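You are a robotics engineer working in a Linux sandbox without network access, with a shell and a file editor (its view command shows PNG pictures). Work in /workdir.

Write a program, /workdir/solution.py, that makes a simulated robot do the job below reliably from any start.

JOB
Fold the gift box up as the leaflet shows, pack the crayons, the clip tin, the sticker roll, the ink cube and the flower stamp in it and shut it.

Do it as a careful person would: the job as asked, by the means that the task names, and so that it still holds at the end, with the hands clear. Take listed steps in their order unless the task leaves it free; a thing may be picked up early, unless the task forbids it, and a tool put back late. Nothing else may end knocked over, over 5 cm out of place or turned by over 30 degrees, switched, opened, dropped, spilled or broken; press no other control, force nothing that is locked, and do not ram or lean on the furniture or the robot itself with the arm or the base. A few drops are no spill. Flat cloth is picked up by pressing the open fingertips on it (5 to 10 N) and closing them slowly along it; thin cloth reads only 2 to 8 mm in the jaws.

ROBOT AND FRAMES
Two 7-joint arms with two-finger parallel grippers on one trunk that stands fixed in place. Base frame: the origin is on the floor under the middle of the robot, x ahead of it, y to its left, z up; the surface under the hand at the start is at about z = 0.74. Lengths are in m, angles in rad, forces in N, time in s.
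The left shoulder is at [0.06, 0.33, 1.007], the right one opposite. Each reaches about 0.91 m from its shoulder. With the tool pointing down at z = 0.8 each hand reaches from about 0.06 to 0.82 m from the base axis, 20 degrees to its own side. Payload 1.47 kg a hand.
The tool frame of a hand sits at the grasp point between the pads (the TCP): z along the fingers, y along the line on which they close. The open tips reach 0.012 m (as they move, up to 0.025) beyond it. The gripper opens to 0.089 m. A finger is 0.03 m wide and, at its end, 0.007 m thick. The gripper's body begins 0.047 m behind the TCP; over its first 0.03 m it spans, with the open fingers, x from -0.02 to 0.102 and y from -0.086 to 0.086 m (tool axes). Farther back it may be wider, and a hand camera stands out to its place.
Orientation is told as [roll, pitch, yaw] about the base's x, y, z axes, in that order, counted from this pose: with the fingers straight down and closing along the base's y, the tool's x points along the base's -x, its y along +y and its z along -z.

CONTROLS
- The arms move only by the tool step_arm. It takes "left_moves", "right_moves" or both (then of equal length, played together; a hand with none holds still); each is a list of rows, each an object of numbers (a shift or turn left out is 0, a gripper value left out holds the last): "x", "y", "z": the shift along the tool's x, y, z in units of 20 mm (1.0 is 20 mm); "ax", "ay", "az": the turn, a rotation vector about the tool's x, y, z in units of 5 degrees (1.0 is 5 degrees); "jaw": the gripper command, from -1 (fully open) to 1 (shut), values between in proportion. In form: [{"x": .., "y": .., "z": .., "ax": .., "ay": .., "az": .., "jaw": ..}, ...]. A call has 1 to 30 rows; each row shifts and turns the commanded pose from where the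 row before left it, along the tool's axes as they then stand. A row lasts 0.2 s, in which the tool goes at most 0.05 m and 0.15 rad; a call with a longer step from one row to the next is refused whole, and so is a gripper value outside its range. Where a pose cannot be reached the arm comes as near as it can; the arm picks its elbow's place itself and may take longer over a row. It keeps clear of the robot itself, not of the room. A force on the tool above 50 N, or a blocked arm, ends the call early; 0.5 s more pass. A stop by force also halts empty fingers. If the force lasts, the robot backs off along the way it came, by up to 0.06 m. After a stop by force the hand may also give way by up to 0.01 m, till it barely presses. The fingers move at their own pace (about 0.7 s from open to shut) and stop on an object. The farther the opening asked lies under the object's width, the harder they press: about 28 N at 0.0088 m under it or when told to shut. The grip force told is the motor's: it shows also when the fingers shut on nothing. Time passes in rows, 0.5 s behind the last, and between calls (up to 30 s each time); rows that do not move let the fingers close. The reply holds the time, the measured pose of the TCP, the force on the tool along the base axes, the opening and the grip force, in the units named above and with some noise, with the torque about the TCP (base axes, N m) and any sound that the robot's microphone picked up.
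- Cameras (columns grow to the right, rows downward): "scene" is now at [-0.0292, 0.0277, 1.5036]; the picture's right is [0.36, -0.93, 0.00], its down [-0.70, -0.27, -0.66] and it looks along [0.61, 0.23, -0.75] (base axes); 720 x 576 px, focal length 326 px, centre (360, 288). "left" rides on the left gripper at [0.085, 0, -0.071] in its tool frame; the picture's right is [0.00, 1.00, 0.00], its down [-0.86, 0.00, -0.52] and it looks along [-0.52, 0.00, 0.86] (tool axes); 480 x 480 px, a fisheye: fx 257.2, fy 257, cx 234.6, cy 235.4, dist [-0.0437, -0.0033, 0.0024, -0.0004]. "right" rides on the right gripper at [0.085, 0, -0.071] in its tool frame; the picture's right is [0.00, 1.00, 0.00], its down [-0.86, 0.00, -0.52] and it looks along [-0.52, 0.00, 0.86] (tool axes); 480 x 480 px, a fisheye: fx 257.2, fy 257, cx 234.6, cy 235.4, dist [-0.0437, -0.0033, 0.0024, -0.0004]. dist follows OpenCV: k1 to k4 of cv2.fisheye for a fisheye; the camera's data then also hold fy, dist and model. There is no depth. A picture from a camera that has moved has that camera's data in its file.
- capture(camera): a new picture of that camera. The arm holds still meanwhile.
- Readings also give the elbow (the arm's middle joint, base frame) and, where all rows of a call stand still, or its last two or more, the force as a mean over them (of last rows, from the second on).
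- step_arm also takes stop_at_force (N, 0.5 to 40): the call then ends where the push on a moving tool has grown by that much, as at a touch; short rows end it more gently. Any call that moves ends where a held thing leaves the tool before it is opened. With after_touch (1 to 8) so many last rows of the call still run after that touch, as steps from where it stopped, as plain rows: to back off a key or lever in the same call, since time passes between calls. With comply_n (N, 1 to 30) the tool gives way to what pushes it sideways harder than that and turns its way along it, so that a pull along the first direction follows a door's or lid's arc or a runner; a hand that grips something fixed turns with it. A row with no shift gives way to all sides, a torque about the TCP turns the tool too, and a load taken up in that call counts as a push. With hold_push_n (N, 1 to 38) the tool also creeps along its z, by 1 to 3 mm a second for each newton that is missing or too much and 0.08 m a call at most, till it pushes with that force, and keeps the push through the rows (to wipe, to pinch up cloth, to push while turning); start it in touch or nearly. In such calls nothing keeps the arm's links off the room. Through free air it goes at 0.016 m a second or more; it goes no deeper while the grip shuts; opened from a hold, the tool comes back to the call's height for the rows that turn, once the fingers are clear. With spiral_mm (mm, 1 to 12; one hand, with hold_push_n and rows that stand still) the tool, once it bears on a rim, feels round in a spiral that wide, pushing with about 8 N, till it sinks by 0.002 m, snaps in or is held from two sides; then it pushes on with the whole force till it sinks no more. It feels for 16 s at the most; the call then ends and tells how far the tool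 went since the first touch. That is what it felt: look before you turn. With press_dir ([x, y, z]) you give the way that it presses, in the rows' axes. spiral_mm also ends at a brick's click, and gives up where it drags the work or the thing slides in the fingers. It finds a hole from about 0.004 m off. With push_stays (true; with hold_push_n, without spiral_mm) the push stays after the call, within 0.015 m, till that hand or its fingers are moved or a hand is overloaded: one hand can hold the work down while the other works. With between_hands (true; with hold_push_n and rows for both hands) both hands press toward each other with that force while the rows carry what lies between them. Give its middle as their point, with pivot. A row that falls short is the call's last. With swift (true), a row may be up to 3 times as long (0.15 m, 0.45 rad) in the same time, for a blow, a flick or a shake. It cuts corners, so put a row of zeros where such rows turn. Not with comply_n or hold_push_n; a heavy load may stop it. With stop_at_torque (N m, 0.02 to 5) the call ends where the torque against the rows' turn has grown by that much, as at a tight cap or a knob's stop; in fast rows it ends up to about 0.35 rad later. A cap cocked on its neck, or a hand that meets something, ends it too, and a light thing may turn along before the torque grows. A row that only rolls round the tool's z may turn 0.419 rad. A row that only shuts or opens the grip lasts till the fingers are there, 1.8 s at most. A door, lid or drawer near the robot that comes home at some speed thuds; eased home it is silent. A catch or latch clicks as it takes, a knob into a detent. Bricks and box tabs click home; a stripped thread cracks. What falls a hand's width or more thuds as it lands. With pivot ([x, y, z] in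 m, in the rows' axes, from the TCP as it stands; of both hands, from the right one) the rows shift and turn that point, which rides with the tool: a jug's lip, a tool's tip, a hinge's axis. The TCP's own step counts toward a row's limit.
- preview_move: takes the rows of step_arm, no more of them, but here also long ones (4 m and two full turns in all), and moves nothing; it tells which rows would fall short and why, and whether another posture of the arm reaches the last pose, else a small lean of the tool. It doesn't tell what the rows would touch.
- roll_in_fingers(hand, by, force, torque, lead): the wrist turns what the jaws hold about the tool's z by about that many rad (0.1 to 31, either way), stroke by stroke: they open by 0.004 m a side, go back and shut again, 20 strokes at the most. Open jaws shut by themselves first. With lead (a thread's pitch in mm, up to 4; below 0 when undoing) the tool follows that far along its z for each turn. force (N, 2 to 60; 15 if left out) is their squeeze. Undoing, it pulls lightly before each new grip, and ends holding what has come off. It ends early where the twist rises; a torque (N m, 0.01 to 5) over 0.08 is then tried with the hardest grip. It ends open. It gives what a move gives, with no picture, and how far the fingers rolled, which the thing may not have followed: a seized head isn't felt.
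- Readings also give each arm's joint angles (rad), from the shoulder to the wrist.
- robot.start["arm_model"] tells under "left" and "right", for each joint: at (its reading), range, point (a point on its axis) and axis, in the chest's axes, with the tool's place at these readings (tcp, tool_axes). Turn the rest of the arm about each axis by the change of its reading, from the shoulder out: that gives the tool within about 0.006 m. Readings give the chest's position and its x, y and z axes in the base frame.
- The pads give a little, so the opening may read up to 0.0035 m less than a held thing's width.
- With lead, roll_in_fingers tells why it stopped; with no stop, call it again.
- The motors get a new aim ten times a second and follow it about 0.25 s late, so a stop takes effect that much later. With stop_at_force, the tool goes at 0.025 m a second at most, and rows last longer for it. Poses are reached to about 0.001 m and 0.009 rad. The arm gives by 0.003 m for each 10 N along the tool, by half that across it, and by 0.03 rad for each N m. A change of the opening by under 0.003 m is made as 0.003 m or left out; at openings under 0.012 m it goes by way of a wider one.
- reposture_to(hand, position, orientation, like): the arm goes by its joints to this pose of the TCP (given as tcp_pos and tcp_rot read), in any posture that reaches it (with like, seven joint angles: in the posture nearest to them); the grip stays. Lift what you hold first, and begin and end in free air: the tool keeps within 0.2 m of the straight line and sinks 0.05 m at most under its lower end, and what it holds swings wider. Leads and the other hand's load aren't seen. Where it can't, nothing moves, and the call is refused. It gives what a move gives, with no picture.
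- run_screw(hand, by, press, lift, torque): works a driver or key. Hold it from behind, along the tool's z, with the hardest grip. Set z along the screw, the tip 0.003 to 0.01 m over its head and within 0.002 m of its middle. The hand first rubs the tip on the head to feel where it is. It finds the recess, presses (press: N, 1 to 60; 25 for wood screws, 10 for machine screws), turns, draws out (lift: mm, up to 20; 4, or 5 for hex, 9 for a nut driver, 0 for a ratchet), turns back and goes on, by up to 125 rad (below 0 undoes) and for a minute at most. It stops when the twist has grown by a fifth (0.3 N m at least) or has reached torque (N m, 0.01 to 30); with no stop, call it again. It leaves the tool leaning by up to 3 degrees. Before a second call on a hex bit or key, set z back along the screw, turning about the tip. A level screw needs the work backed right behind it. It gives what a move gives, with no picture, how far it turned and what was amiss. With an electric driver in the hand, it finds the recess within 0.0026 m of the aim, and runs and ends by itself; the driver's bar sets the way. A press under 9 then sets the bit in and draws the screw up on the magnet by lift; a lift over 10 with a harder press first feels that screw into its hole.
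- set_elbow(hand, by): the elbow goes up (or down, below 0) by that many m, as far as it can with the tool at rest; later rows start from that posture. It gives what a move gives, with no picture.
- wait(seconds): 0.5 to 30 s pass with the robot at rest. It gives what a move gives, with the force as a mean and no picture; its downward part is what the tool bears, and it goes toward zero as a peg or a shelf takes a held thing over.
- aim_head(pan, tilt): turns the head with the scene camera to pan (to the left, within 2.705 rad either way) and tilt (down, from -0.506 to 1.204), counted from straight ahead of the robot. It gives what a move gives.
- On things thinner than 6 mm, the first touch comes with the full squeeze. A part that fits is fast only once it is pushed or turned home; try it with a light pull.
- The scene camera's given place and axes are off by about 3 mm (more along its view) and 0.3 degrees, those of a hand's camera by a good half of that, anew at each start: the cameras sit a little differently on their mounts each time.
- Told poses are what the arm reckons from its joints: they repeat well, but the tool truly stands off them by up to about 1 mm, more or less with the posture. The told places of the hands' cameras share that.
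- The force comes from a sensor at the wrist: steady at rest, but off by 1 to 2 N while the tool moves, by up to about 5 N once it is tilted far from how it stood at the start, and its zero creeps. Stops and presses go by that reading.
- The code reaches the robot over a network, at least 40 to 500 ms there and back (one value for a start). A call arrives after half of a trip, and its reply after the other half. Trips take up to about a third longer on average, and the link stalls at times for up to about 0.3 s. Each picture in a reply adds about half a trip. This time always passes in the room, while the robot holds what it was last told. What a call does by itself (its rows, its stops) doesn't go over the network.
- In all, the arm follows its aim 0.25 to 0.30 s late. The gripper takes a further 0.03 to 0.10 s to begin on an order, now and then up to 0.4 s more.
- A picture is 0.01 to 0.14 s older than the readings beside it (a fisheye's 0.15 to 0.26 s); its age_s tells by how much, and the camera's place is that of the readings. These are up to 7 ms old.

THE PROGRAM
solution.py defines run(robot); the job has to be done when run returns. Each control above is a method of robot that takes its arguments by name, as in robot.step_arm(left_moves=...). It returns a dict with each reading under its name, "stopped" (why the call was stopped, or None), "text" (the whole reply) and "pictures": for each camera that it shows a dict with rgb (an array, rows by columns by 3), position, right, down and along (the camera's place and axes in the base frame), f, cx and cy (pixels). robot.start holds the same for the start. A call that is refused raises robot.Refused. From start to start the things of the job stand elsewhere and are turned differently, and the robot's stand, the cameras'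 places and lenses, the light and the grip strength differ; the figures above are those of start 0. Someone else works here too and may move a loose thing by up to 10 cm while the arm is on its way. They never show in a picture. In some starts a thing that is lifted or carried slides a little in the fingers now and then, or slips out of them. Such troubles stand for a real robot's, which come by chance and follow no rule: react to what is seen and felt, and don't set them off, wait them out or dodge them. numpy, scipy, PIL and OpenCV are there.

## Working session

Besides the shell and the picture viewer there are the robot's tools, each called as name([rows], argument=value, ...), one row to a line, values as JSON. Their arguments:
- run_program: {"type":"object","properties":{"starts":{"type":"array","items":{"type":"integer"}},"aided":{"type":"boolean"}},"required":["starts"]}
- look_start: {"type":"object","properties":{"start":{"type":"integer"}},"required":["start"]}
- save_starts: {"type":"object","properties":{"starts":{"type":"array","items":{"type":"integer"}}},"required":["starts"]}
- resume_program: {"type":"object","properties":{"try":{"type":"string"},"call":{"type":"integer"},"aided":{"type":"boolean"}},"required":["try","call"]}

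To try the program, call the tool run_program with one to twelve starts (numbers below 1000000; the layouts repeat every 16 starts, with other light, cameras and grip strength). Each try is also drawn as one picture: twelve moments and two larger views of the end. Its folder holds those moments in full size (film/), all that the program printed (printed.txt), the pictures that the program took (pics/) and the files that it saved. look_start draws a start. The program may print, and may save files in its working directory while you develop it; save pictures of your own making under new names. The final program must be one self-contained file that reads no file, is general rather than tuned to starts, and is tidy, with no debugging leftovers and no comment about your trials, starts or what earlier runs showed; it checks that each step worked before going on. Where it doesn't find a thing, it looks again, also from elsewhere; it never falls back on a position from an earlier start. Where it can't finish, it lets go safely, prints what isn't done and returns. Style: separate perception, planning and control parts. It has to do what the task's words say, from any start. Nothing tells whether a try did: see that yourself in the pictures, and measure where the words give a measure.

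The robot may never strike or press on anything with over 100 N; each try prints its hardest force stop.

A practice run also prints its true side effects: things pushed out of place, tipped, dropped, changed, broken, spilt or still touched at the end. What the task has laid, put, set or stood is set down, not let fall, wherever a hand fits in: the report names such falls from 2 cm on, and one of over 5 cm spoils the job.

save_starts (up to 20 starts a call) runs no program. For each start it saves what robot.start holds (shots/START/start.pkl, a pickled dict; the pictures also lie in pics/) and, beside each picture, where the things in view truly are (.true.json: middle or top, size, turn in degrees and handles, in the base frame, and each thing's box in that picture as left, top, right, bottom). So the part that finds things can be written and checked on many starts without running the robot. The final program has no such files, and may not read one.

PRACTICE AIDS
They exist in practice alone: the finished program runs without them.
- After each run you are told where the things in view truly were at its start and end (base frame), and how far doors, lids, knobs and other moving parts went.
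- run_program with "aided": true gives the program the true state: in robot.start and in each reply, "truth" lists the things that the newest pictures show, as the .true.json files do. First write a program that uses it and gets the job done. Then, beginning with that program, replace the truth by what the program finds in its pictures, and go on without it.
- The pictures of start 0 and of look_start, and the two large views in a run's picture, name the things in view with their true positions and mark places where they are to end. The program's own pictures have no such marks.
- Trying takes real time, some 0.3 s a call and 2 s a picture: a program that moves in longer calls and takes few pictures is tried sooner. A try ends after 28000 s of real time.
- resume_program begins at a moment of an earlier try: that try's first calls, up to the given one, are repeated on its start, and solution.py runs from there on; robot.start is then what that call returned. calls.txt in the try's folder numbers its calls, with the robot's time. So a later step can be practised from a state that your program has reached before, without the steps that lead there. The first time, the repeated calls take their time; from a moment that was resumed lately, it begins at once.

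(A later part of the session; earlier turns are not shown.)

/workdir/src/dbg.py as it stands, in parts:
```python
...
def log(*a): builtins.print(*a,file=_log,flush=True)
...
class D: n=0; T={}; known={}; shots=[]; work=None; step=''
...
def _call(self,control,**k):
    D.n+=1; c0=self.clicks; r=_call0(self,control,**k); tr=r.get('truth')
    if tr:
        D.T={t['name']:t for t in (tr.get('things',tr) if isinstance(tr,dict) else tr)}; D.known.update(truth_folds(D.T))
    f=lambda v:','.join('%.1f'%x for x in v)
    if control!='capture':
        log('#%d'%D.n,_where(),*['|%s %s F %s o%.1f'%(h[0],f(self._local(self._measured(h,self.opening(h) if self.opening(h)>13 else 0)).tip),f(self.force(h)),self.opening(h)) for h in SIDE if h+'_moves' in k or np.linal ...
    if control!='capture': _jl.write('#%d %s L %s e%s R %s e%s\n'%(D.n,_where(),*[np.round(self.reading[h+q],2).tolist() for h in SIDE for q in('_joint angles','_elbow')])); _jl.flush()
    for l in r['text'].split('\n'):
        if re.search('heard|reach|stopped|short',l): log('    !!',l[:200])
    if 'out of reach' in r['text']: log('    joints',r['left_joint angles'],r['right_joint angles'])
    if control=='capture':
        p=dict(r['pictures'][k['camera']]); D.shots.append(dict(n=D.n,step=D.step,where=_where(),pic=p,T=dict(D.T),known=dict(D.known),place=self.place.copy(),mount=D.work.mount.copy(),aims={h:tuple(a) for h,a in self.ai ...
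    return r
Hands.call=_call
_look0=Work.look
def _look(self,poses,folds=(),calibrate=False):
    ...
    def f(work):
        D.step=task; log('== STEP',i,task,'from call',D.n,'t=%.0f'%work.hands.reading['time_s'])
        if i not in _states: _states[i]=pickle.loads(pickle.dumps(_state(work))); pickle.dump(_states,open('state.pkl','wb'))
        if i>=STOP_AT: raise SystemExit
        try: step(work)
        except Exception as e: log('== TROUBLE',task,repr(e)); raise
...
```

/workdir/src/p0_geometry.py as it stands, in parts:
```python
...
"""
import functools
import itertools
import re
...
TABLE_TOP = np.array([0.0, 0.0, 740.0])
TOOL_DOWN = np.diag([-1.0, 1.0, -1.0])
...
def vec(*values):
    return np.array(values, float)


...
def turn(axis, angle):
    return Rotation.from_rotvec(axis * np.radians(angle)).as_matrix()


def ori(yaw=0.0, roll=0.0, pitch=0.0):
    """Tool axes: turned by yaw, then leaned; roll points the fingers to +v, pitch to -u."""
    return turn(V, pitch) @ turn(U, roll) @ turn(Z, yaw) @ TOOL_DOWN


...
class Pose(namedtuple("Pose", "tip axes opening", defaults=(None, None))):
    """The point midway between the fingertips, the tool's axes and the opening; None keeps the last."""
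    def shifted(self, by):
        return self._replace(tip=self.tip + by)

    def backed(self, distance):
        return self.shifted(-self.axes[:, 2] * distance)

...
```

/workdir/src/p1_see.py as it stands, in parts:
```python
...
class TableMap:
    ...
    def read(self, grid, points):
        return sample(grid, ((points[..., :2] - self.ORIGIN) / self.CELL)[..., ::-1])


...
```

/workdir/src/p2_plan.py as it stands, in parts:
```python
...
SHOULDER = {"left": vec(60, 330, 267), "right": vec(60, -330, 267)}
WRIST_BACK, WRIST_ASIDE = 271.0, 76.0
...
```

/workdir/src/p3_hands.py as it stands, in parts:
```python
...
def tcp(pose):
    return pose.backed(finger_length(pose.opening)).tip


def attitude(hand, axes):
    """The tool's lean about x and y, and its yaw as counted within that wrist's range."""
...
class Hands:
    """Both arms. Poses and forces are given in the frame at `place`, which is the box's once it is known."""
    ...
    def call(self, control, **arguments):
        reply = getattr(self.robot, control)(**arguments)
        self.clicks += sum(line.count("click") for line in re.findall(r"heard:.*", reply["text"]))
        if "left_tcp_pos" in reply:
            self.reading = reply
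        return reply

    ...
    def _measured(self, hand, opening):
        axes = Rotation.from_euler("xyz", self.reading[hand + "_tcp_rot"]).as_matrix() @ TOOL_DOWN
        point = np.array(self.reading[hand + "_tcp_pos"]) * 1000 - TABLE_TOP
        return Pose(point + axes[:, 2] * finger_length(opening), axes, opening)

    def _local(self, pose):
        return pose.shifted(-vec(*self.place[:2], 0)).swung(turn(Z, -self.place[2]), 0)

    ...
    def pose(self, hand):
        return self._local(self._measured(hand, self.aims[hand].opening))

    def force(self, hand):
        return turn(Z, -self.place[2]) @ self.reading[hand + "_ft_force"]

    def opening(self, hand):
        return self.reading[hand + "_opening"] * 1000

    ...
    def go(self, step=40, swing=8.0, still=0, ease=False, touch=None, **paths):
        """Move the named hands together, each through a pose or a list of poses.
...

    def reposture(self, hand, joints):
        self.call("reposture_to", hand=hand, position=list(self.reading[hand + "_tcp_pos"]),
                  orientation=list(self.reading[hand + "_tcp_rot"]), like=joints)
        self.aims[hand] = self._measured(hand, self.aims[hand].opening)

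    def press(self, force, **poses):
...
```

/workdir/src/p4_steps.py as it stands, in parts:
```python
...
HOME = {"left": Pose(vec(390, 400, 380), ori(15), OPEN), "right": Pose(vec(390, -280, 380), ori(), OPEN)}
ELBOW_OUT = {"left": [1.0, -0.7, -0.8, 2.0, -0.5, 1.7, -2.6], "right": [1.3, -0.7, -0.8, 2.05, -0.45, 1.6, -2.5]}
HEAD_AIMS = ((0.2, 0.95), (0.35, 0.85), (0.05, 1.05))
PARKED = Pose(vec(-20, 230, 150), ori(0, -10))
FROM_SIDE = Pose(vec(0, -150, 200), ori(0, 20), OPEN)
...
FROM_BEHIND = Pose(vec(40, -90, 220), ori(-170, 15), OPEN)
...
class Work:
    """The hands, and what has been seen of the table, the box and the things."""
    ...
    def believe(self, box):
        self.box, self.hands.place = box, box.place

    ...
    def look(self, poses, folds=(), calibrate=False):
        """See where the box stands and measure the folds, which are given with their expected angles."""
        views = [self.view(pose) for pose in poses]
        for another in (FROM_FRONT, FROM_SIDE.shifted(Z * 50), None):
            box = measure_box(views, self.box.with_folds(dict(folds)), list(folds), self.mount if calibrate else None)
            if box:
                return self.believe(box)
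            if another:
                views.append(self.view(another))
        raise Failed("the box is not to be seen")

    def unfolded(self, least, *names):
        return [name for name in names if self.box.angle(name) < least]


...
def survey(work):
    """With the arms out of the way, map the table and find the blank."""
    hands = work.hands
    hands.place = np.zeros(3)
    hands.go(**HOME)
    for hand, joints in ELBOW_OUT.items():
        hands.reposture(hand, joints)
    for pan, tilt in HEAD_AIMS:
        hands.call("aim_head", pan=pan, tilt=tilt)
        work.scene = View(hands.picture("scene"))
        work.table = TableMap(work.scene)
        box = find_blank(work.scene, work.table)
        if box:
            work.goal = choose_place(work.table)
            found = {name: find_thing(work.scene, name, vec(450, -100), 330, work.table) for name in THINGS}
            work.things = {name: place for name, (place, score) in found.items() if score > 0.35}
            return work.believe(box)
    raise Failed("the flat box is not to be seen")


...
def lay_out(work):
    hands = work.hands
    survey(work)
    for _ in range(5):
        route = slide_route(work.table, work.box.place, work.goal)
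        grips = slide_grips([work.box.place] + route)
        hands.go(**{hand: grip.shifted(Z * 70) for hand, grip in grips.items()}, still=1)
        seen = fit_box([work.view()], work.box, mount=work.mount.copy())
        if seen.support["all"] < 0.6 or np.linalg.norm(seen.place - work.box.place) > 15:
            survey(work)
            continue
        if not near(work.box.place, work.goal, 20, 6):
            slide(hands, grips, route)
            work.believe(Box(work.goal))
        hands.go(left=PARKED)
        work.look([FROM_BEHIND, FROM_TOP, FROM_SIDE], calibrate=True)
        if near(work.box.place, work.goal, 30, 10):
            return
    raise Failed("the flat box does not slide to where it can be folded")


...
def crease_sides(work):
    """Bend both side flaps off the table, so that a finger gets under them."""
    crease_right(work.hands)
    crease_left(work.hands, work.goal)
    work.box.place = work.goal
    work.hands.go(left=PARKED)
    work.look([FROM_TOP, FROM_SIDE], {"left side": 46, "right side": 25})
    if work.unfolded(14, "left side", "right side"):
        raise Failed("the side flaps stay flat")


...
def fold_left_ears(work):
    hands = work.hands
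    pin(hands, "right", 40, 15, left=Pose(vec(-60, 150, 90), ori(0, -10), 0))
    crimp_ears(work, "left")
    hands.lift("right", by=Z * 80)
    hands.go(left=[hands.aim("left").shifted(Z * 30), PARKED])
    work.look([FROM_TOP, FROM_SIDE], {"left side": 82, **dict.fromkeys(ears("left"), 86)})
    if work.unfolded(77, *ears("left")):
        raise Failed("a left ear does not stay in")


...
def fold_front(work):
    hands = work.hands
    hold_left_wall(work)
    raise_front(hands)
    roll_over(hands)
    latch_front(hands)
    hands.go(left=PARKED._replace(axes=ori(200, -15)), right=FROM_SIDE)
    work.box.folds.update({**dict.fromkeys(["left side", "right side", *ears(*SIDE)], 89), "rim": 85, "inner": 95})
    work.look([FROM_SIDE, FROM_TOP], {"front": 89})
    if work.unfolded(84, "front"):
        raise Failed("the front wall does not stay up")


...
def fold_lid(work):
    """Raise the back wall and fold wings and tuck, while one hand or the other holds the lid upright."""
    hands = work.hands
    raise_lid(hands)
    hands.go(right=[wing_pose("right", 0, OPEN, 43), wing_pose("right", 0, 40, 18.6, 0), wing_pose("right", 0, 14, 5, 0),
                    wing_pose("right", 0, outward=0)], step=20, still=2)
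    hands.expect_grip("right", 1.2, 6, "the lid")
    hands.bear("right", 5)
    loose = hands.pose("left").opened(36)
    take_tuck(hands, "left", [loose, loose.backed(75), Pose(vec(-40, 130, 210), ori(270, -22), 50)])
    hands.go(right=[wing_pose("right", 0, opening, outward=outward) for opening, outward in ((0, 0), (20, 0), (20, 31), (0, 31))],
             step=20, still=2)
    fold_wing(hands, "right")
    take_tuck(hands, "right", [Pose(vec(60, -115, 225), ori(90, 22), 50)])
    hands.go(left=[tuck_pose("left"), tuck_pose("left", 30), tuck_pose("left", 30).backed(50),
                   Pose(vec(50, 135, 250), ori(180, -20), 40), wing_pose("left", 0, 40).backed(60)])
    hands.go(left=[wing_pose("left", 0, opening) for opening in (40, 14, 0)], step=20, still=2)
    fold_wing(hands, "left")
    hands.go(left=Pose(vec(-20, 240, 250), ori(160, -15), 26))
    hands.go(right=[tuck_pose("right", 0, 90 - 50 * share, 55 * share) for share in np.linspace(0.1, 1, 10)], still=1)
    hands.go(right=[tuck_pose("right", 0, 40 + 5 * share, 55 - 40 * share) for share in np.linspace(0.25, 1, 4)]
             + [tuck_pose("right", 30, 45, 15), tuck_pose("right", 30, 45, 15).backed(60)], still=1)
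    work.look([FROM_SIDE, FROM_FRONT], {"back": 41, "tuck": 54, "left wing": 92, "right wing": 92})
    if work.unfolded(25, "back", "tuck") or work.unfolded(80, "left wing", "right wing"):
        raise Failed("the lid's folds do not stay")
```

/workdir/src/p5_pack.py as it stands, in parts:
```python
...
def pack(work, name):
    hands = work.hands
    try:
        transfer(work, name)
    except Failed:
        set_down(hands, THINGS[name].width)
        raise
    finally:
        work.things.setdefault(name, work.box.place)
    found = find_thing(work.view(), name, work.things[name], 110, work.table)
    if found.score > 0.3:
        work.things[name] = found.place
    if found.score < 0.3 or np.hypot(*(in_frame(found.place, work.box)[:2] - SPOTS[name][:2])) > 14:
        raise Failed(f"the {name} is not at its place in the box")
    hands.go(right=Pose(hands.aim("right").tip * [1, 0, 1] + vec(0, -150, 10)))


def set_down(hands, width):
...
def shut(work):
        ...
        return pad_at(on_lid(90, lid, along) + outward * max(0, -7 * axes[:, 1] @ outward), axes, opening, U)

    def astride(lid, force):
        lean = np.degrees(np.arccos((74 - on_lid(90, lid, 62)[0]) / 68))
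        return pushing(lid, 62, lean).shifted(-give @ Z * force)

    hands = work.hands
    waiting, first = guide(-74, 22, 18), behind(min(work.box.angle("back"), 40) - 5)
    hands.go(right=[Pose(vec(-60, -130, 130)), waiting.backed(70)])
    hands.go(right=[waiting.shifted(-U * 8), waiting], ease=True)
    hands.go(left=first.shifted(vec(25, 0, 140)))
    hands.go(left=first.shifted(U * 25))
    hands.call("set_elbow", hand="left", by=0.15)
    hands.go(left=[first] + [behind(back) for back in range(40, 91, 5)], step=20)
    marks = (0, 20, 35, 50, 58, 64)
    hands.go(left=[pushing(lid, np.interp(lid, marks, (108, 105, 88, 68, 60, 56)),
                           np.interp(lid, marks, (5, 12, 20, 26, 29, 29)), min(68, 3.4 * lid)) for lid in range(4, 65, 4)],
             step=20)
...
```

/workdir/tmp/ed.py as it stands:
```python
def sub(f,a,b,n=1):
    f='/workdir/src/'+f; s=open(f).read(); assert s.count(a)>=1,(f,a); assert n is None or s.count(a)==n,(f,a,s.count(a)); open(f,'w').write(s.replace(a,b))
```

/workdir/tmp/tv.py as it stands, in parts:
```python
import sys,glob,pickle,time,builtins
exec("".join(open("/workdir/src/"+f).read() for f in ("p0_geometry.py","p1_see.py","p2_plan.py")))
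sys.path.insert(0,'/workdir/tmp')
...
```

```bash
cd /workdir; for d in runs/051*; do echo $d; awk 'NR%4==0' $d/joints.txt | cut -c1-190 | sed 's/, / /g' | head -24; done
```

```text
runs/051_start1
#4 survey<lay_out L [0.99 -0.73 -0.73 1.96 -0.47 1.74 -2.57] e[-0.0 0.49 1.25] R [1.26 -0.7 -0.69 1.98 -0.43 1.72 -2.52] e[0.04 -0.49 1.26]
#10 slide<lay_out L [2.53 -0.49 -2.06 2.54 -0.67 0.29 -1.76] e[0.22 0.38 1.25] R [-1.42 0.7 1.32 2.83 -0.89 0.3 -2.41] e[0.14 -0.52 1.22]
#14 look<lay_out L [1.52 -0.85 -1.15 2.49 -0.67 1.11 -2.47] e[0.1 0.54 1.22] R [-2.18 0.37 2.66 2.41 0.05 0.9 0.45] e[0.04 -0.4 1.3]
#22 look<lay_out L [1.52 -0.85 -1.15 2.49 -0.67 1.11 -2.47] e[0.1 0.54 1.22] R [-1.86 0.95 2.35 2.56 -0.43 1.1 -2.17] e[0.04 -0.55 1.21]
#28 slide<lay_out L [2.42 -0.67 -1.97 2.47 -0.96 0.43 -1.57] e[0.24 0.42 1.22] R [-1.35 0.59 1.34 2.82 -0.58 0.24 -2.63] e[0.15 -0.49 1.24]
#33 look<lay_out L [1.58 -0.96 -1.18 2.48 -0.77 1.19 -2.38] e[0.11 0.56 1.19] R [-1.83 0.34 2.36 2.44 0.05 0.72 -0.92] e[0.08 -0.4 1.3]
#40 press<slide L [1.83 -0.8 -1.79 2.6 -1.03 0.58 -1.9] e[0.17 0.53 1.2] R [-0.59 0.55 1.04 2.59 -0.52 0.11 -2.29] e[0.23 -0.39 1.24]
#44 look<lay_out L [1.62 -1.03 -1.19 2.48 -0.83 1.24 -2.35] e[0.12 0.57 1.18] R [-2.17 0.37 2.66 2.41 0.05 0.9 0.45] e[0.04 -0.4 1.3]
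#51 press<pin L [2.26 -0.76 -1.67 2.43 -0.99 0.87 -1.92] e[0.23 0.46 1.22] R [-1.09 0.55 1.25 2.76 -0.65 0.14 -2.33] e[0.18 -0.45 1.25]
#55 crease_right<crease_sides L [2.42 -0.8 -1.87 2.41 -1.13 0.78 -1.83] e[0.26 0.44 1.2] R [-1.07 0.55 1.22 2.77 -0.66 0.11 -2.33] e[0.18 -0.45 1.25]
#59 crease_left<crease_sides L [1.92 -1.17 -1.46 2.54 -0.88 0.67 -2.13] e[0.2 0.56 1.13] R [-1.09 0.55 1.24 2.77 -0.66 0.13 -2.34] e[0.18 -0.46 1.25]
#63 crease_left<crease_sides L [1.97 -0.97 -1.57 2.48 -0.94 0.81 -2.22] e[0.2 0.53 1.17] R [-1.63 0.71 1.78 2.79 -0.61 0.48 -2.35] e[0.1 -0.51 1.24]
#69 pin<fold_side L [2.33 -0.79 -1.66 2.39 -0.9 0.74 -1.97] e[0.24 0.45 1.21] R [-1.79 0.92 1.72 2.83 -0.77 0.57 -2.37] e[0.06 -0.56 1.19]
#73 fold_side<fold_sides L [2.48 -0.82 -1.93 2.39 -1.08 0.57 -1.9] e[0.27 0.43 1.19] R [-0.94 0.61 1.15 2.7 -0.88 0.05 -2.06] e[0.21 -0.45 1.23]
#77 press<pin L [1.7 -1.09 -1.57 2.59 -0.9 0.76 -2.39] e[0.15 0.58 1.14] R [-0.64 0.48 1.13 2.56 -0.77 0.3 -1.89] e[0.21 -0.38 1.26]
#81 fold_side<fold_sides L [1.85 -1.06 -1.63 2.57 -0.95 0.68 -2.29] e[0.18 0.56 1.15] R [-0.63 0.48 1.1 2.57 -0.79 0.28 -1.89] e[0.22 -0.38 1.25]
#86 look<fold_sides L [1.52 -0.97 -1.14 2.53 -0.77 1.18 -2.34] e[0.1 0.56 1.19] R [-1.68 1.06 2.13 2.61 -0.67 1.07 -2.08] e[0.08 -0.57 1.17]
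#91 crimp_ear<crimp_ears L [1.93 -0.67 -1.63 2.75 -1.06 0.58 -2.0] e[0.18 0.48 1.23] R [-0.68 0.55 1.14 2.56 -0.92 0.32 -1.81] e[0.22 -0.4 1.25]
#95 crimp_ear<crimp_ears L [2.59 -0.78 -1.94 2.21 -1.0 0.9 -1.94] e[0.27 0.4 1.2] R [-0.69 0.55 1.14 2.56 -0.91 0.32 -1.81] e[0.22 -0.4 1.25]
#99 look<fold_left_ears L [1.51 -0.97 -1.13 2.54 -0.77 1.18 -2.34] e[0.09 0.56 1.19] R [-1.49 0.47 2.06 2.4 -0.21 0.75 -0.76] e[0.12 -0.44 1.28]
#105 hold_left_wall<fold_right_ears L [1.34 0.27 -0.67 2.4 0.32 0.56 0.31] e[0.12 0.22 1.28] R [-1.64 1.1 2.12 2.61 -0.73 1.1 -2.04] e[0.09 -0.58 1.16]
#110 crimp_ear<crimp_ears L [1.34 0.27 -0.66 2.4 0.32 0.56 0.31] e[0.12 0.22 1.28] R [-1.14 0.76 1.92 2.69 -0.88 0.98 -1.56] e[0.18 -0.48 1.23]
#114 fold_right_ears<f L [1.34 0.27 -0.66 2.4 0.32 0.56 0.31] e[0.12 0.22 1.28] R [-0.9 0.78 1.55 2.18 -0.89 1.13 -1.91] e[0.23 -0.46 1.21]
#120 raise_front<fold_front L [1.34 0.27 -0.66 2.4 0.32 0.56 0.31] e[0.12 0.22 1.28] R [-1.99 0.45 2.7 2.65 -0.24 0.91 2.58] e[0.05 -0.42 1.29]
runs/051_start15
#4 survey<lay_out L [1.01 -0.75 -0.74 1.96 -0.49 1.76 -2.56] e[0.0 0.49 1.25] R [1.25 -0.7 -0.69 1.98 -0.43 1.72 -2.52] e[0.04 -0.49 1.26]
#10 slide<lay_out L [1.3 -0.62 -1.73 2.68 -0.68 0.56 -2.62] e[0.06 0.51 1.24] R [0.76 0.54 0.12 2.04 0.8 0.3 -3.03] e[0.2 -0.19 1.23]
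#15 look<lay_out L [1.05 -0.94 -1.31 2.3 -0.75 1.29 -2.97] e[-0.01 0.55 1.19] R [1.01 0.53 -0.24 1.48 0.45 0.93 -0.98] e[0.17 -0.17 1.23]
#21 press<pin L [1.62 -0.88 -1.66 2.37 -1.02 1.0 -2.64] e[0.13 0.55 1.19] R [0.7 0.56 0.2 2.05 0.72 0.2 -2.83] e[0.21 -0.2 1.23]
#25 seek<crease_right L [1.73 -0.91 -1.83 2.36 -1.14 0.91 -2.58] e[0.15 0.56 1.18] R [0.7 0.56 0.2 2.05 0.72 0.2 -2.83] e[0.21 -0.2 1.23]
#29 seek<crease_right L [1.73 -0.91 -1.83 2.36 -1.14 0.91 -2.58] e[0.15 0.56 1.18] R [0.7 0.56 0.2 2.05 0.72 0.2 -2.83] e[0.21 -0.2 1.23]
runs/051_start5
#4 survey<lay_out L [1.0 -0.74 -0.74 1.96 -0.48 1.75 -2.56] e[-0.0 0.49 1.25] R [1.25 -0.7 -0.69 1.98 -0.43 1.72 -2.52] e[0.04 -0.49 1.26]
#10 slide<lay_out L [1.49 -0.58 -1.75 2.67 -0.63 0.52 -2.5] e[0.1 0.5 1.25] R [3.05 -0.6 -2.32 2.36 -0.73 0.1 -1.85] e[0.26 -0.31 1.23]
#15 look<lay_out L [1.05 -0.96 -1.22 2.41 -0.73 1.3 -2.99] e[-0.01 0.55 1.19] R [2.85 -0.64 -1.8 1.92 -0.64 0.82 -0.12] e[0.25 -0.33 1.24]
#21 press<pin L [1.49 -0.77 -1.48 2.62 -0.97 0.89 -2.5] e[0.1 0.53 1.22] R [2.69 -1.01 -1.96 2.29 -1.55 0.5 -1.19] e[0.31 -0.4 1.15]
#25 seek<crease_right L [1.68 -0.74 -1.75 2.62 -1.11 0.74 -2.43] e[0.13 0.53 1.22] R [2.69 -1.02 -1.96 2.29 -1.55 0.5 -1.19] e[0.31 -0.4 1.14]
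#29 crease_left<crease_sides L [1.33 -1.38 -1.75 2.45 -0.87 1.07 -2.95] e[0.04 0.62 1.05] R [2.68 -1.01 -1.96 2.29 -1.54 0.5 -1.2] e[0.31 -0.4 1.14]
#33 crease_left<crease_sides L [1.63 -0.83 -1.55 2.62 -1.19 1.02 -2.3] e[0.12 0.54 1.21] R [2.45 -0.93 -1.69 2.4 -1.28 0.61 -1.36] e[0.28 -0.44 1.18]
#38 look<crease_sides L [1.11 -1.1 -1.22 2.4 -0.83 1.4 -2.91] e[-0.01 0.58 1.16] R [2.38 -0.96 -1.31 2.27 -0.99 1.01 -1.45] e[0.26 -0.45 1.19]
#43 fold_side<fold_sides L [1.64 -0.96 -1.72 2.63 -1.11 0.77 -2.44] e[0.13 0.57 1.17] R [2.52 -1.11 -1.92 2.39 -1.72 0.51 -1.15] e[0.31 -0.45 1.12]
#47 pin<fold_side L [1.25 -1.22 -1.53 2.42 -0.78 1.19 -2.95] e[0.02 0.61 1.11] R [2.96 -1.05 -1.78 1.95 -1.2 0.95 -1.32] e[0.32 -0.33 1.14]
#51 fold_side<fold_sides L [1.45 -1.2 -1.74 2.59 -1.0 0.87 -2.71] e[0.08 0.61 1.11] R [3.01 -1.13 -1.92 1.96 -1.35 0.83 -1.26] e[0.34 -0.32 1.12]
#55 look<fold_sides L [1.1 -1.08 -1.22 2.4 -0.82 1.38 -2.92] e[-0.01 0.57 1.16] R [2.82 -0.76 -1.7 1.91 -0.8 0.89 -0.03] e[0.27 -0.35 1.21]
#61 press<pin L [1.02 -1.12 -1.23 2.72 -0.91 1.22 -2.74] e[-0.03 0.57 1.15] R [3.01 -1.14 -1.91 1.96 -1.36 0.85 -1.26] e[0.34 -0.32 1.11]
#65 crimp_ear<crimp_ears L [1.7 -1.01 -1.77 2.33 -1.09 0.97 -2.64] e[0.14 0.58 1.15] R [3.0 -1.14 -1.91 1.96 -1.36 0.86 -1.26] e[0.34 -0.32 1.11]
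#69 fold_left_ears<f L [1.11 -1.14 -1.22 2.41 -0.86 1.42 -2.88] e[-0.01 0.58 1.15] R [2.95 -1.05 -1.74 1.95 -1.19 0.99 -1.33] e[0.32 -0.33 1.14]
#75 hold_left_wall<fold_right_ears L [0.95 0.02 -0.8 2.66 0.03 0.47 -0.05] e[0.12 0.32 1.3] R [2.42 -1.07 -1.3 2.26 -1.08 1.11 -1.4] e[0.28 -0.46 1.16]
#80 crimp_ear<crimp_ears L [0.95 0.02 -0.8 2.66 0.04 0.47 -0.05] e[0.11 0.32 1.3] R [3.06 -1.46 -1.6 2.02 -1.49 1.49 -1.03] e[0.36 -0.3 1.04]
runs/051_start9
#4 survey<lay_out L [1.01 -0.75 -0.74 1.96 -0.48 1.75 -2.55] e[-0.0 0.49 1.25] R [1.25 -0.7 -0.69 1.98 -0.42 1.72 -2.52] e[0.04 -0.49 1.26]
#10 slide<lay_out L [1.2 -0.68 -1.7 2.68 -0.77 0.64 -2.6] e[0.04 0.53 1.23] R [0.26 0.64 0.71 2.19 0.65 -0.02 -3.01] e[0.25 -0.24 1.22]
#15 look<lay_out L [0.92 -0.98 -1.26 2.35 -0.76 1.32 -2.98] e[-0.04 0.55 1.18] R [0.7 0.57 0.23 1.42 0.14 0.91 -0.82] e[0.21 -0.19 1.23]
#21 press<pin L [1.4 -0.78 -1.58 2.51 -0.96 0.92 -2.58] e[0.08 0.54 1.21] R [0.39 0.66 0.5 2.0 0.13 0.23 -2.54] e[0.25 -0.23 1.21]
#25 crease_right<crease_sides L [1.56 -0.78 -1.8 2.51 -1.1 0.8 -2.49] e[0.11 0.55 1.21] R [0.39 0.66 0.5 2.0 0.13 0.23 -2.54] e[0.25 -0.23 1.21]
#29 crease_left<crease_sides L [1.26 -1.36 -1.4 2.4 -0.67 1.2 -2.74] e[0.02 0.62 1.08] R [0.38 0.65 0.5 2.0 0.13 0.24 -2.54] e[0.25 -0.23 1.21]
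#33 crease_left<crease_sides L [1.16 -1.17 -1.49 2.47 -0.93 1.15 -2.74] e[0.0 0.6 1.12] R [0.29 0.44 0.56 2.07 0.21 0.4 -2.57] e[0.21 -0.26 1.25]
#39 pin<fold_side L [1.35 -1.03 -1.47 2.55 -0.96 1.02 -2.48] e[0.06 0.59 1.16] R [0.26 0.38 0.56 2.14 0.55 0.38 -2.92] e[0.2 -0.26 1.26]
#43 fold_side<fold_sides L [1.45 -1.04 -1.72 2.56 -1.16 0.86 -2.44] e[0.08 0.59 1.15] R [0.44 0.72 0.53 1.89 0.17 0.23 -2.56] e[0.26 -0.21 1.2]
#47 press<pin L [1.11 -1.27 -1.55 2.34 -0.82 1.24 -2.93] e[-0.02 0.6 1.1] R [0.7 0.8 0.32 1.58 -0.1 0.59 -2.22] e[0.24 -0.16 1.17]
#51 fold_side<fold_sides L [1.14 -1.26 -1.57 2.42 -0.85 1.16 -2.87] e[-0.01 0.6 1.1] R [0.69 0.79 0.33 1.62 -0.1 0.55 -2.22] e[0.24 -0.16 1.18]
#56 look<fold_sides L [0.97 -1.1 -1.26 2.33 -0.86 1.41 -2.91] e[-0.04 0.57 1.15] R [0.48 0.23 0.36 1.91 0.24 0.79 -2.52] e[0.15 -0.26 1.28]
#61 crimp_ear<crimp_ears L [0.93 -1.1 -1.58 2.73 -1.21 1.06 -2.69] e[-0.05 0.57 1.14] R [0.75 0.78 0.26 1.62 -0.02 0.54 -2.27] e[0.23 -0.16 1.18]
#65 crimp_ear<crimp_ears L [1.63 -0.95 -1.71 2.4 -1.2 1.04 -2.35] e[0.13 0.57 1.17] R [0.74 0.78 0.26 1.62 -0.02 0.54 -2.27] e[0.23 -0.16 1.18]
#69 look<fold_left_ears L [0.98 -1.15 -1.26 2.33 -0.89 1.45 -2.88] e[-0.04 0.57 1.14] R [0.87 0.56 0.0 1.41 0.3 0.93 -0.9] e[0.19 -0.18 1.23]
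#75 hold_left_wall<fold_right_ears L [0.88 0.09 -0.94 2.61 0.16 0.48 -0.18] e[0.13 0.31 1.3] R [0.56 0.22 0.27 1.91 0.27 0.79 -2.54] e[0.15 -0.26 1.28]
#80 crimp_ear<crimp_ears L [0.88 0.09 -0.94 2.62 0.16 0.48 -0.18] e[0.13 0.31 1.3] R [0.96 0.49 0.15 1.77 -0.09 0.89 -2.03] e[0.16 -0.18 1.24]
#84 fold_right_ears<f L [0.88 0.09 -0.94 2.62 0.16 0.48 -0.18] e[0.13 0.31 1.3] R [0.82 0.88 0.05 1.03 -0.04 1.24 -2.3] e[0.24 -0.14 1.15]
#90 raise_front<fold_front L [0.88 0.09 -0.94 2.61 0.16 0.48 -0.18] e[0.13 0.31 1.3] R [1.42 0.46 -0.47 1.7 0.23 1.04 2.41] e[0.11 -0.16 1.25]
#94 roll_over<fold_front L [0.94 0.11 -1.0 2.61 0.2 0.48 -0.19] e[0.13 0.31 1.29] R [1.18 0.62 -0.13 1.73 0.6 0.49 2.14] e[0.15 -0.14 1.22]
```

```bash
cd /workdir; cat > /tmp/e.py <<'EOF'
exec(open('/workdir/tmp/ed.py').read())
sub('p3_hands.py','''    def reposture(self, hand, joints):
        self.call("reposture_to", hand=hand, position=list(self.reading[hand + "_tcp_pos"]),
                  orientation=list(self.reading[hand + "_tcp_rot"]), like=joints)
        self.aims[hand] = self._measured(hand, self.aims[hand].opening)
''','''    def reposture(self, hand, joints=None):
        """In free air, go to the present aim by the joints; that also clears what error the rows have built up."""
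        aim = self.aims[hand]
        with contextlib.suppress(self.robot.Refused):
            self.call("reposture_to", hand=hand, position=((tcp(aim) + TABLE_TOP) / 1000).tolist(),
                      orientation=Rotation.from_matrix(aim.axes @ TOOL_DOWN).as_euler("xyz").tolist(),
                      like=list(joints or self.reading[hand + "_joint angles"]))

    def raise_right_elbow(self):
        aim = self.aims["right"]
        x, y, _ = aim.backed(WRIST_BACK).tip - SHOULDER["right"]
        bearing = np.arctan2(y, x)
        roll = np.clip(bearing - np.pi - np.radians(attitude("right", aim.axes)[2]), -2.9, 2.9)
        self.reposture("right", [float(bearing), 0.2, 0.0, 2.0, 0.0, 1.0, float(roll)])
''')
sub('p0_geometry.py','import functools\n','import contextlib\nimport functools\n')
sub('p4_steps.py','''ELBOW_OUT = {"left": [1.0, -0.7, -0.8, 2.0, -0.5, 1.7, -2.6], "right": [1.3, -0.7, -0.8, 2.05, -0.45, 1.6, -2.5]}''','''LEFT_ELBOW_OUT = [1.0, -0.7, -0.8, 2.0, -0.5, 1.7, -2.6]''')
sub('p4_steps.py','''    for hand, joints in ELBOW_OUT.items():
        hands.reposture(hand, joints)
''','''    hands.reposture("left", LEFT_ELBOW_OUT)
    hands.raise_right_elbow()
''')
sub('p4_steps.py','''            if box:
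                return self.believe(box)
            if another:''','''            if box:
                self.hands.raise_right_elbow()
                return self.believe(box)
            if another:''')
sub('p4_steps.py','''    def unfolded(self''','''    def park_left(self, pose=PARKED):
        self.hands.go(left=pose)
        self.hands.reposture("left")

    def unfolded(self''')
sub('p4_steps.py','''        hands.go(left=PARKED)
        work.look([FROM_BEHIND''','''        work.park_left()
        work.look([FROM_BEHIND''')
sub('p4_steps.py','''    work.hands.go(left=PARKED)
''','''    work.park_left()
''',2)
sub('p4_steps.py','''    hands.go(left=[hands.aim("left").shifted(Z * 30), PARKED])
''','''    work.park_left([hands.aim("left").shifted(Z * 30), PARKED])
''')
sub('p4_steps.py','''    hands.go(left=PARKED._replace(axes=ori(200, -15)), right=FROM_SIDE)
''','''    hands.go(left=PARKED._replace(axes=ori(200, -15)), right=FROM_SIDE)
    hands.reposture("left")
''')
sub('p4_steps.py','''    hands.go(left=Pose(vec(-20, 240, 250), ori(160, -15), 26))
''','''    hands.go(left=Pose(vec(-20, 240, 250), ori(160, -15), 26))
''')
sub('p5_pack.py','''    hands.go(right=Pose(hands.aim("right").tip * [1, 0, 1] + vec(0, -150, 10)))
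''','''    hands.go(right=Pose(hands.aim("right").tip * [1, 0, 1] + vec(0, -150, 10)))
    hands.reposture("right")
''')
sub('p5_pack.py','''    hands.go(right=[Pose(vec(-60, -130, 130)), waiting.backed(70)])
''','''    hands.reposture("left")
    hands.go(right=[Pose(vec(-60, -130, 130)), waiting.backed(70)])
''')
sub('dbg.py',"""F %s o%.1f'%(h[0],f(self._local(self._measured(h,self.opening(h) if self.opening(h)>13 else 0)).tip),f(self.force(h)),self.opening(h))""","""F %s o%.1f'%(h[0],f(self._local(self._measured(h,self.opening(h) if self.opening(h)>13 else 0)).tip),f(self.force(h)),self.opening(h))""")
sub('dbg.py',"""_look0=Work.look""","""_play0=Hands._play
def _play(self,frames,options):
    r=_play0(self,frames,options)
    for h in frames[-1]:
        e=turn(Z,-self.place[2])@(self.pose(h).tip*0+self._measured(h,self.aims[h].opening).tip-self.aims[h].tip)
        if np.linalg.norm(self.force(h))<2 and np.linalg.norm(e)>1.8 and frames[-1] is frames[-2:][0] and len(frames)>1: log('    drift',h,e)
    return r
Hands._play=_play
_look0=Work.look""")
EOF
python3 /tmp/e.py; ./build.sh 0; grep -n "over" steps.py | head -20
```

```text
73:    g.go(**{h:P},still=6); g.show('over',[h])
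111:    def over(th,W=0):
113:    g.go(right=[over(t) for t in (7,14,21,28)],step=15,still=1); g.show('over')
114:    g.go(right=[over(t) for t in (38,48,58,68)]+[over(72,20),over(76,40),over(84,40)],step=15,still=1); g.show('over')
199:            look(g,'hover '+n,(p+Z*65,R,W+18),False); p0=p
```

run_program(starts=[5,9,1,15], aided=true)

```text
start 5: the program ran to its end; ended at 103 s after 49 calls; force stops 0; side effects: swap is still touched; picture: runs/053_start5/film.png
truly, at the start (base frame, m): gift box middle [0.398, 0.176, 0.741], turned -95.0 degrees; crayons middle [0.459, -0.086, 0.753], turned -97.0 degrees; gift box inside top [0.399, 0.175, 0.743], turned -95.0 degrees; clip tin middle [0.312, -0.033, 0.753], turned -83.0 degrees; sticker roll middle [0.382, -0.127, 0.753], turned -93.0 degrees; ink cube middle [0.307, -0.122, 0.753], turned -99.0 degrees; flower stamp middle [0.387, -0.037, 0.754], turned -85.0 degrees; rag middle [0.427, -0.367, 0.75], its own corners [[0.286, -0.267, 0.741], [0.288, -0.44, 0.744], [0.573, -0.489, 0.741], [0.562, -0.275, 0.741]], 58% lying open; cream goods tray middle [0.385, -0.082, 0.745], turned -93.0 degrees; gift box back wall middle [0.491, 0.168, 0.741], turned to -0.0 degrees (shut 90.0, open 0.0); gift box right side middle [0.388, 0.063, 0.741], turned to 0.0 degrees (shut 90.0, open 0.0); gift box right back ear middle [0.481, 0.055, 0.741], turned to 0.0 degrees (shut 90.0, open 0.0); gift box left side middle [0.407, 0.288, 0.741], turned to 0.0 degrees (shut 90.0, open 0.0); gift box front wall middle [0.305, 0.183, 0.741], turned to -0.0 degrees (shut 90.0, open 0.0); gift box left back ear middle [0.499, 0.28, 0.741], turned to 0.0 degrees (shut 90.0, open 0.0); gift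 box lid middle [0.578, 0.161, 0.741], turned to 0.0 degrees (shut 90.0, open 0.0)
truly, at the end (base frame, m): gift box middle [0.381, 0.194, 0.741], turned -99.0 degrees; crayons middle [0.459, -0.086, 0.753], turned -97.0 degrees; gift box inside top [0.383, 0.194, 0.743], turned -99.0 degrees; clip tin middle [0.312, -0.033, 0.753], turned -83.0 degrees; sticker roll middle [0.382, -0.127, 0.753], turned -93.0 degrees; ink cube middle [0.307, -0.122, 0.753], turned -99.0 degrees; flower stamp middle [0.387, -0.037, 0.754], turned -85.0 degrees; gift box right side middle [0.364, 0.084, 0.749], turned to 21.5 degrees (shut 90.0, open 0.0); gift box left side middle [0.397, 0.3, 0.757], turned to 45.2 degrees (shut 90.0, open 0.0); gift box right back ear middle [0.456, 0.07, 0.75], turned to 0.7 degrees (shut 90.0, open 0.0); gift box back wall middle [0.473, 0.18, 0.741], turned to 0.1 degrees (shut 90.0, open 0.0); gift box right front ear middle [0.27, 0.098, 0.75], turned to 0.3 degrees (shut 90.0, open 0.0); gift box front wall middle [0.289, 0.208, 0.742], turned to 0.7 degrees (shut 90.0, open 0.0); gift box left back ear middle [0.489, 0.286, 0.757], turned to -0.0 degrees (shut 90.0, open 0.0); gift box left front ear middle [0.303, 0.314, 0.757], turned to 0.1 degrees (shut 90.0, open 0.0); gift box wall top middle [0.264, 0.212, 0.742], turned to -0.0 degrees (shut 90.0, open 0.0)
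truly, parts that move: gift box back wall turns from 90 (shut) to 0 (open) degrees: -0 at the start, -0.2 to 11.4 on the way, 0.1 at the end; gift box right side turns from 90 (shut) to 0 (open) degrees: 0 at the start, -0.1 to 41.9 on the way, 21.5 at the end; gift box right back ear turns from 90 (shut) to 0 (open) degrees: 0 at the start, 0 to 0.7 on the way, 0.7 at the end; gift box left side turns from 90 (shut) to 0 (open) degrees: 0 at the start, -0.1 to 92.5 on the way, 45.2 at the end; gift box front wall turns from 90 (shut) to 0 (open) degrees: -0 at the start, -0 to 1.3 on the way, 0.7 at the end; gift box left back ear turns from 90 (shut) to 0 (open) degrees: 0 at the start, 0 to 0.3 on the way, -0 at the end; gift box lid turns from 90 (shut) to 0 (open) degrees: 0 at the start, 0 to 0.1 on the way, 0.1 at the end; gift box left front ear turns from 90 (shut) to 0 (open) degrees: -0 at the start, -0 to 0.1 on the way, 0.1 at the end
Stopped, since a pose is out of reach. Not done: fold the side walls up; fold the left ears in; fold the right ears in; fold and latch the front wall; fold back wall, wings and tuck; pack the crayons; pack the clip tin; pack the sticker roll; pack the ink cube; pack the flower stamp; shut the lid

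start 9: the program ran to its end; ended at 319 s after 140 calls; force stops 0; side effects: swap flap is still touched; picture: runs/053_start9/film.png
truly, at the start (base frame, m): gift box middle [0.616, 0.32, 0.741], turned -86.0 degrees; crayons middle [0.454, -0.032, 0.753], turned 110.0 degrees; gift box inside top [0.617, 0.32, 0.743], turned -86.0 degrees; clip tin middle [0.609, -0.011, 0.753], turned 124.0 degrees; sticker roll middle [0.503, 0.04, 0.753], turned 114.0 degrees; ink cube middle [0.572, 0.071, 0.753], turned 108.0 degrees; flower stamp middle [0.54, -0.042, 0.754], turned 122.0 degrees; gift box left front ear middle [0.512, 0.426, 0.741], turned to -0.0 degrees (shut 90.0, open 0.0); gift box front wall middle [0.523, 0.314, 0.741], turned to -0.0 degrees (shut 90.0, open 0.0); gift box wall top middle [0.498, 0.312, 0.741], turned to -0.0 degrees (shut 90.0, open 0.0); gift box inner wall middle [0.473, 0.31, 0.741], turned to 0.0 degrees (shut 90.0, open 0.0); cream goods tray middle [0.522, -0.001, 0.745], turned 114.0 degrees; gift box left side middle [0.607, 0.433, 0.741], turned to 0.0 degrees (shut 90.0, open 0.0); gift box right front ear middle [0.529, 0.201, 0.741], turned to -0.0 degrees (shut 90.0, open 0.0); gift box left back ear middle [0.7, 0.44, 0.741], turned to 0.0 degrees (shut 90.0, open 0.0); gift box back wall middle [0.709, 0.327, 0.741], turned to -0.0 degrees (shut 90.0, open 0.0)
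truly, at the end (base frame, m): gift box middle [0.413, 0.27, 0.741], turned -87.0 degrees; crayons middle [0.454, -0.032, 0.753], turned 110.0 degrees; gift box inside top [0.415, 0.271, 0.743], turned -87.0 degrees; clip tin middle [0.609, -0.011, 0.753], turned 124.0 degrees; sticker roll middle [0.503, 0.04, 0.753], turned 114.0 degrees; ink cube middle [0.572, 0.071, 0.753], turned 108.0 degrees; flower stamp middle [0.54, -0.042, 0.754], turned 122.0 degrees; gift box lid flap middle [0.491, 0.275, 0.934], turned to 0.2 degrees (shut 90.0, open 0.0); gift box right lid wing middle [0.482, 0.18, 0.853], turned to 62.1 degrees (shut 90.0, open 0.0); gift box left lid wing middle [0.486, 0.378, 0.853], turned to 0.2 degrees (shut 90.0, open 0.0); gift box lid middle [0.491, 0.275, 0.851], turned to 8.9 degrees (shut 90.0, open 0.0); gift box right back ear middle [0.486, 0.207, 0.763], turned to 88.8 degrees (shut 90.0, open 0.0); gift box right side middle [0.418, 0.179, 0.763], turned to 88.8 degrees (shut 90.0, open 0.0); gift box left back ear middle [0.478, 0.342, 0.763], turned to 88.8 degrees (shut 90.0, open 0.0); gift box back wall middle [0.488, 0.275, 0.763], turned to 81.2 degrees (shut 90.0, open 0.0); gift box left side middle [0.408, 0.362, 0.763], turned to 88.8 degrees (shut 90.0, open 0.0)
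truly, parts that move: gift box left front ear turns from 90 (shut) to 0 (open) degrees: -0 at the start, -71.2 to 160.4 on the way, 89.6 at the end; gift box front wall turns from 90 (shut) to 0 (open) degrees: -0 at the start, -0 to 90.8 on the way, 89.6 at the end; gift box wall top turns from 90 (shut) to 0 (open) degrees: -0 at the start, -0 to 97.7 on the way, 82.8 at the end; gift box inner wall turns from 90 (shut) to 0 (open) degrees: 0 at the start, 0 to 109.4 on the way, 97.4 at the end; gift box left side turns from 90 (shut) to 0 (open) degrees: 0 at the start, -0.1 to 158.7 on the way, 88.8 at the end; gift box right front ear turns from 90 (shut) to 0 (open) degrees: -0 at the start, -61.5 to 157.2 on the way, 89.5 at the end; gift box left back ear turns from 90 (shut) to 0 (open) degrees: 0 at the start, -71.2 to 169.2 on the way, 88.8 at the end; gift box back wall turns from 90 (shut) to 0 (open) degrees: -0 at the start, -0.2 to 85.6 on the way, 81.2 at the end
Stopped, since a pose is out of reach. Not done: fold back wall, wings and tuck; pack the crayons; pack the clip tin; pack the sticker roll; pack the ink cube; pack the flower stamp; shut the lid

start 1: the program ran to its end; ended at 223 s after 103 calls; force stops 0; side effects: swap left side is still touched; picture: runs/053_start1/film.png
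truly, at the start (base frame, m): gift box middle [0.454, 0.232, 0.741], turned -113.0 degrees; crayons middle [0.572, -0.065, 0.753], turned -112.0 degrees; gift box inside top [0.455, 0.231, 0.743], turned -113.0 degrees; clip tin middle [0.443, 0.023, 0.753], turned -98.0 degrees; sticker roll middle [0.487, -0.085, 0.753], turned -108.0 degrees; ink cube middle [0.416, -0.062, 0.753], turned -114.0 degrees; flower stamp middle [0.514, 0.001, 0.754], turned -100.0 degrees; cream goods tray middle [0.501, -0.042, 0.745], turned -108.0 degrees; rag middle [0.527, -0.317, 0.75], its own corners [[0.386, -0.217, 0.741], [0.388, -0.391, 0.744], [0.672, -0.44, 0.741], [0.662, -0.225, 0.741]], 58% lying open; gift box right back ear middle [0.494, 0.092, 0.741], turned to 0.0 degrees (shut 90.0, open 0.0); gift box right lid wing middle [0.582, 0.064, 0.741], turned to 0.0 degrees (shut 90.0, open 0.0); gift box right side middle [0.409, 0.128, 0.741], turned to 0.0 degrees (shut 90.0, open 0.0); gift box front wall middle [0.368, 0.269, 0.741], turned to -0.0 degrees (shut 90.0, open 0.0); gift box right front ear middle [0.321, 0.166, 0.741], turned to -0.0 degrees (shut 90.0, open 0.0); gift box wall top middle [0.345, 0.279, 0.741], turned to -0.0 degrees (shut 90.0, open 0.0); gift box back wall middle [0.539, 0.195, 0.741], turned to -0.0 degrees (shut 90.0, open 0.0)
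truly, at the end (base frame, m): gift box middle [0.389, 0.265, 0.757], turned -93.0 degrees; crayons middle [0.572, -0.065, 0.753], turned -112.0 degrees; gift box inside top [0.391, 0.265, 0.758], turned -93.0 degrees; clip tin middle [0.443, 0.023, 0.753], turned -98.0 degrees; sticker roll middle [0.487, -0.085, 0.753], turned -108.0 degrees; ink cube middle [0.416, -0.062, 0.753], turned -114.0 degrees; flower stamp middle [0.514, 0.001, 0.754], turned -100.0 degrees; gift box left side middle [0.398, 0.357, 0.778], turned to 89.8 degrees (shut 90.0, open 0.0); gift box inner wall middle [0.25, 0.272, 0.785], turned to -0.0 degrees (shut 90.0, open 0.0); gift box left back ear middle [0.463, 0.329, 0.764], turned to 91.1 degrees (shut 90.0, open 0.0); gift box wall top middle [0.274, 0.271, 0.78], turned to -0.0 degrees (shut 90.0, open 0.0); gift box left front ear middle [0.327, 0.333, 0.792], turned to 83.7 degrees (shut 90.0, open 0.0); gift box front wall middle [0.298, 0.27, 0.775], turned to 0.3 degrees (shut 90.0, open 0.0); gift box back wall middle [0.481, 0.261, 0.742], turned to 10.1 degrees (shut 90.0, open 0.0); gift box right front ear middle [0.321, 0.2, 0.796], turned to 83.7 degrees (shut 90.0, open 0.0); gift box left lid wing middle [0.576, 0.36, 0.742], turned to 0.1 degrees (shut 90.0, open 0.0)
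truly, parts that move: gift box right back ear turns from 90 (shut) to 0 (open) degrees: 0 at the start, -49 to 163.3 on the way, 85 at the end; gift box right lid wing turns from 90 (shut) to 0 (open) degrees: 0 at the start, 0 to 1.5 on the way, 1.4 at the end; gift box right side turns from 90 (shut) to 0 (open) degrees: 0 at the start, -0.1 to 152.3 on the way, 80.9 at the end; gift box front wall turns from 90 (shut) to 0 (open) degrees: -0 at the start, -0 to 1.1 on the way, 0.3 at the end; gift box right front ear turns from 90 (shut) to 0 (open) degrees: -0 at the start, -49.1 to 161.7 on the way, 83.7 at the end; gift box wall top turns from 90 (shut) to 0 (open) degrees: -0 at the start, -0 to -0 on the way, -0 at the end; gift box back wall turns from 90 (shut) to 0 (open) degrees: -0 at the start, -0.3 to 10.8 on the way, 10.1 at the end; gift box left front ear turns from 90 (shut) to 0 (open) degrees: -0 at the start, -73.9 to 159.8 on the way, 83.7 at the end
Stopped, since a pose is out of reach. Not done: fold and latch the front wall; fold back wall, wings and tuck; pack the crayons; pack the clip tin; pack the sticker roll; pack the ink cube; pack the flower stamp; shut the lid

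start 15: the program ran to its end; ended at 448 s after 194 calls; force stops 0; side effects: none; picture: runs/053_start15/film.png
truly, at the start (base frame, m): gift box middle [0.594, 0.256, 0.741], turned -118.0 degrees; crayons middle [0.46, 0.004, 0.753], turned -3.0 degrees; gift box inside top [0.595, 0.255, 0.743], turned -118.0 degrees; clip tin middle [0.418, -0.147, 0.753], turned 11.0 degrees; sticker roll middle [0.506, -0.071, 0.753], turned 1.0 degrees; ink cube middle [0.508, -0.146, 0.753], turned -5.0 degrees; flower stamp middle [0.416, -0.072, 0.754], turned 9.0 degrees; gift box right front ear middle [0.457, 0.2, 0.741], turned to -0.0 degrees (shut 90.0, open 0.0); gift box front wall middle [0.511, 0.3, 0.741], turned to -0.0 degrees (shut 90.0, open 0.0); gift box wall top middle [0.489, 0.311, 0.741], turned to -0.0 degrees (shut 90.0, open 0.0); gift box inner wall middle [0.468, 0.322, 0.741], turned to 0.0 degrees (shut 90.0, open 0.0); gift box right side middle [0.541, 0.156, 0.741], turned to 0.0 degrees (shut 90.0, open 0.0); cream goods tray middle [0.461, -0.071, 0.745], turned 1.0 degrees; gift box left front ear middle [0.562, 0.4, 0.741], turned to -0.0 degrees (shut 90.0, open 0.0); rag middle [0.577, -0.317, 0.75], its own corners [[0.436, -0.217, 0.741], [0.438, -0.39, 0.744], [0.723, -0.439, 0.741], [0.712, -0.225, 0.741]], 58% lying open; gift box right back ear middle [0.623, 0.113, 0.741], turned to 0.0 degrees (shut 90.0, open 0.0)
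truly, at the end (base frame, m): gift box middle [0.44, 0.245, 0.741], turned -92.0 degrees; crayons middle [0.463, 0.198, 0.752], turned -92.0 degrees; gift box inside top [0.441, 0.245, 0.743], turned -92.0 degrees; clip tin middle [0.463, 0.272, 0.752], turned 11.0 degrees; sticker roll middle [0.436, -0.021, 0.753], turned -1.0 degrees; ink cube middle [0.508, -0.146, 0.753], turned -5.0 degrees; flower stamp middle [0.416, -0.072, 0.754], turned 9.0 degrees; cream goods tray middle [0.461, -0.071, 0.745], turned 1.0 degrees; gift box right lid wing middle [0.578, 0.154, 0.83], turned to 93.4 degrees (shut 90.0, open 0.0); gift box right side middle [0.436, 0.153, 0.763], turned to 88.8 degrees (shut 90.0, open 0.0); gift box right back ear middle [0.507, 0.175, 0.763], turned to 86.2 degrees (shut 90.0, open 0.0); rag middle [0.577, -0.317, 0.75], its own corners [[0.436, -0.217, 0.741], [0.438, -0.39, 0.744], [0.723, -0.439, 0.741], [0.712, -0.225, 0.741]], 58% lying open; gift box left lid wing middle [0.585, 0.325, 0.83], turned to 93.4 degrees (shut 90.0, open 0.0); gift box left side middle [0.443, 0.337, 0.763], turned to 90.1 degrees (shut 90.0, open 0.0); gift box right front ear middle [0.369, 0.183, 0.764], turned to 89.5 degrees (shut 90.0, open 0.0); gift box left front ear middle [0.374, 0.312, 0.763], turned to 89.5 degrees (shut 90.0, open 0.0)
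truly, parts that move: gift box right front ear turns from 90 (shut) to 0 (open) degrees: -0 at the start, -45.9 to 159.9 on the way, 89.5 at the end; gift box front wall turns from 90 (shut) to 0 (open) degrees: -0 at the start, -0 to 91 on the way, 89.3 at the end; gift box wall top turns from 90 (shut) to 0 (open) degrees: -0 at the start, -0 to 98 on the way, 85 at the end; gift box inner wall turns from 90 (shut) to 0 (open) degrees: 0 at the start, 0 to 108.9 on the way, 94.1 at the end; gift box right side turns from 90 (shut) to 0 (open) degrees: 0 at the start, -0.1 to 151.5 on the way, 88.8 at the end; gift box left front ear turns from 90 (shut) to 0 (open) degrees: -0 at the start, -74.4 to 157.9 on the way, 89.5 at the end; gift box right back ear turns from 90 (shut) to 0 (open) degrees: 0 at the start, -45.9 to 165.2 on the way, 86.2 at the end; gift box left side turns from 90 (shut) to 0 (open) degrees: 0 at the start, -0.1 to 159.6 on the way, 90.1 at the end
Stopped, since the right hand has not got hold of the sticker roll. Not done: pack the sticker roll; pack the ink cube; pack the flower stamp; shut the lid
```

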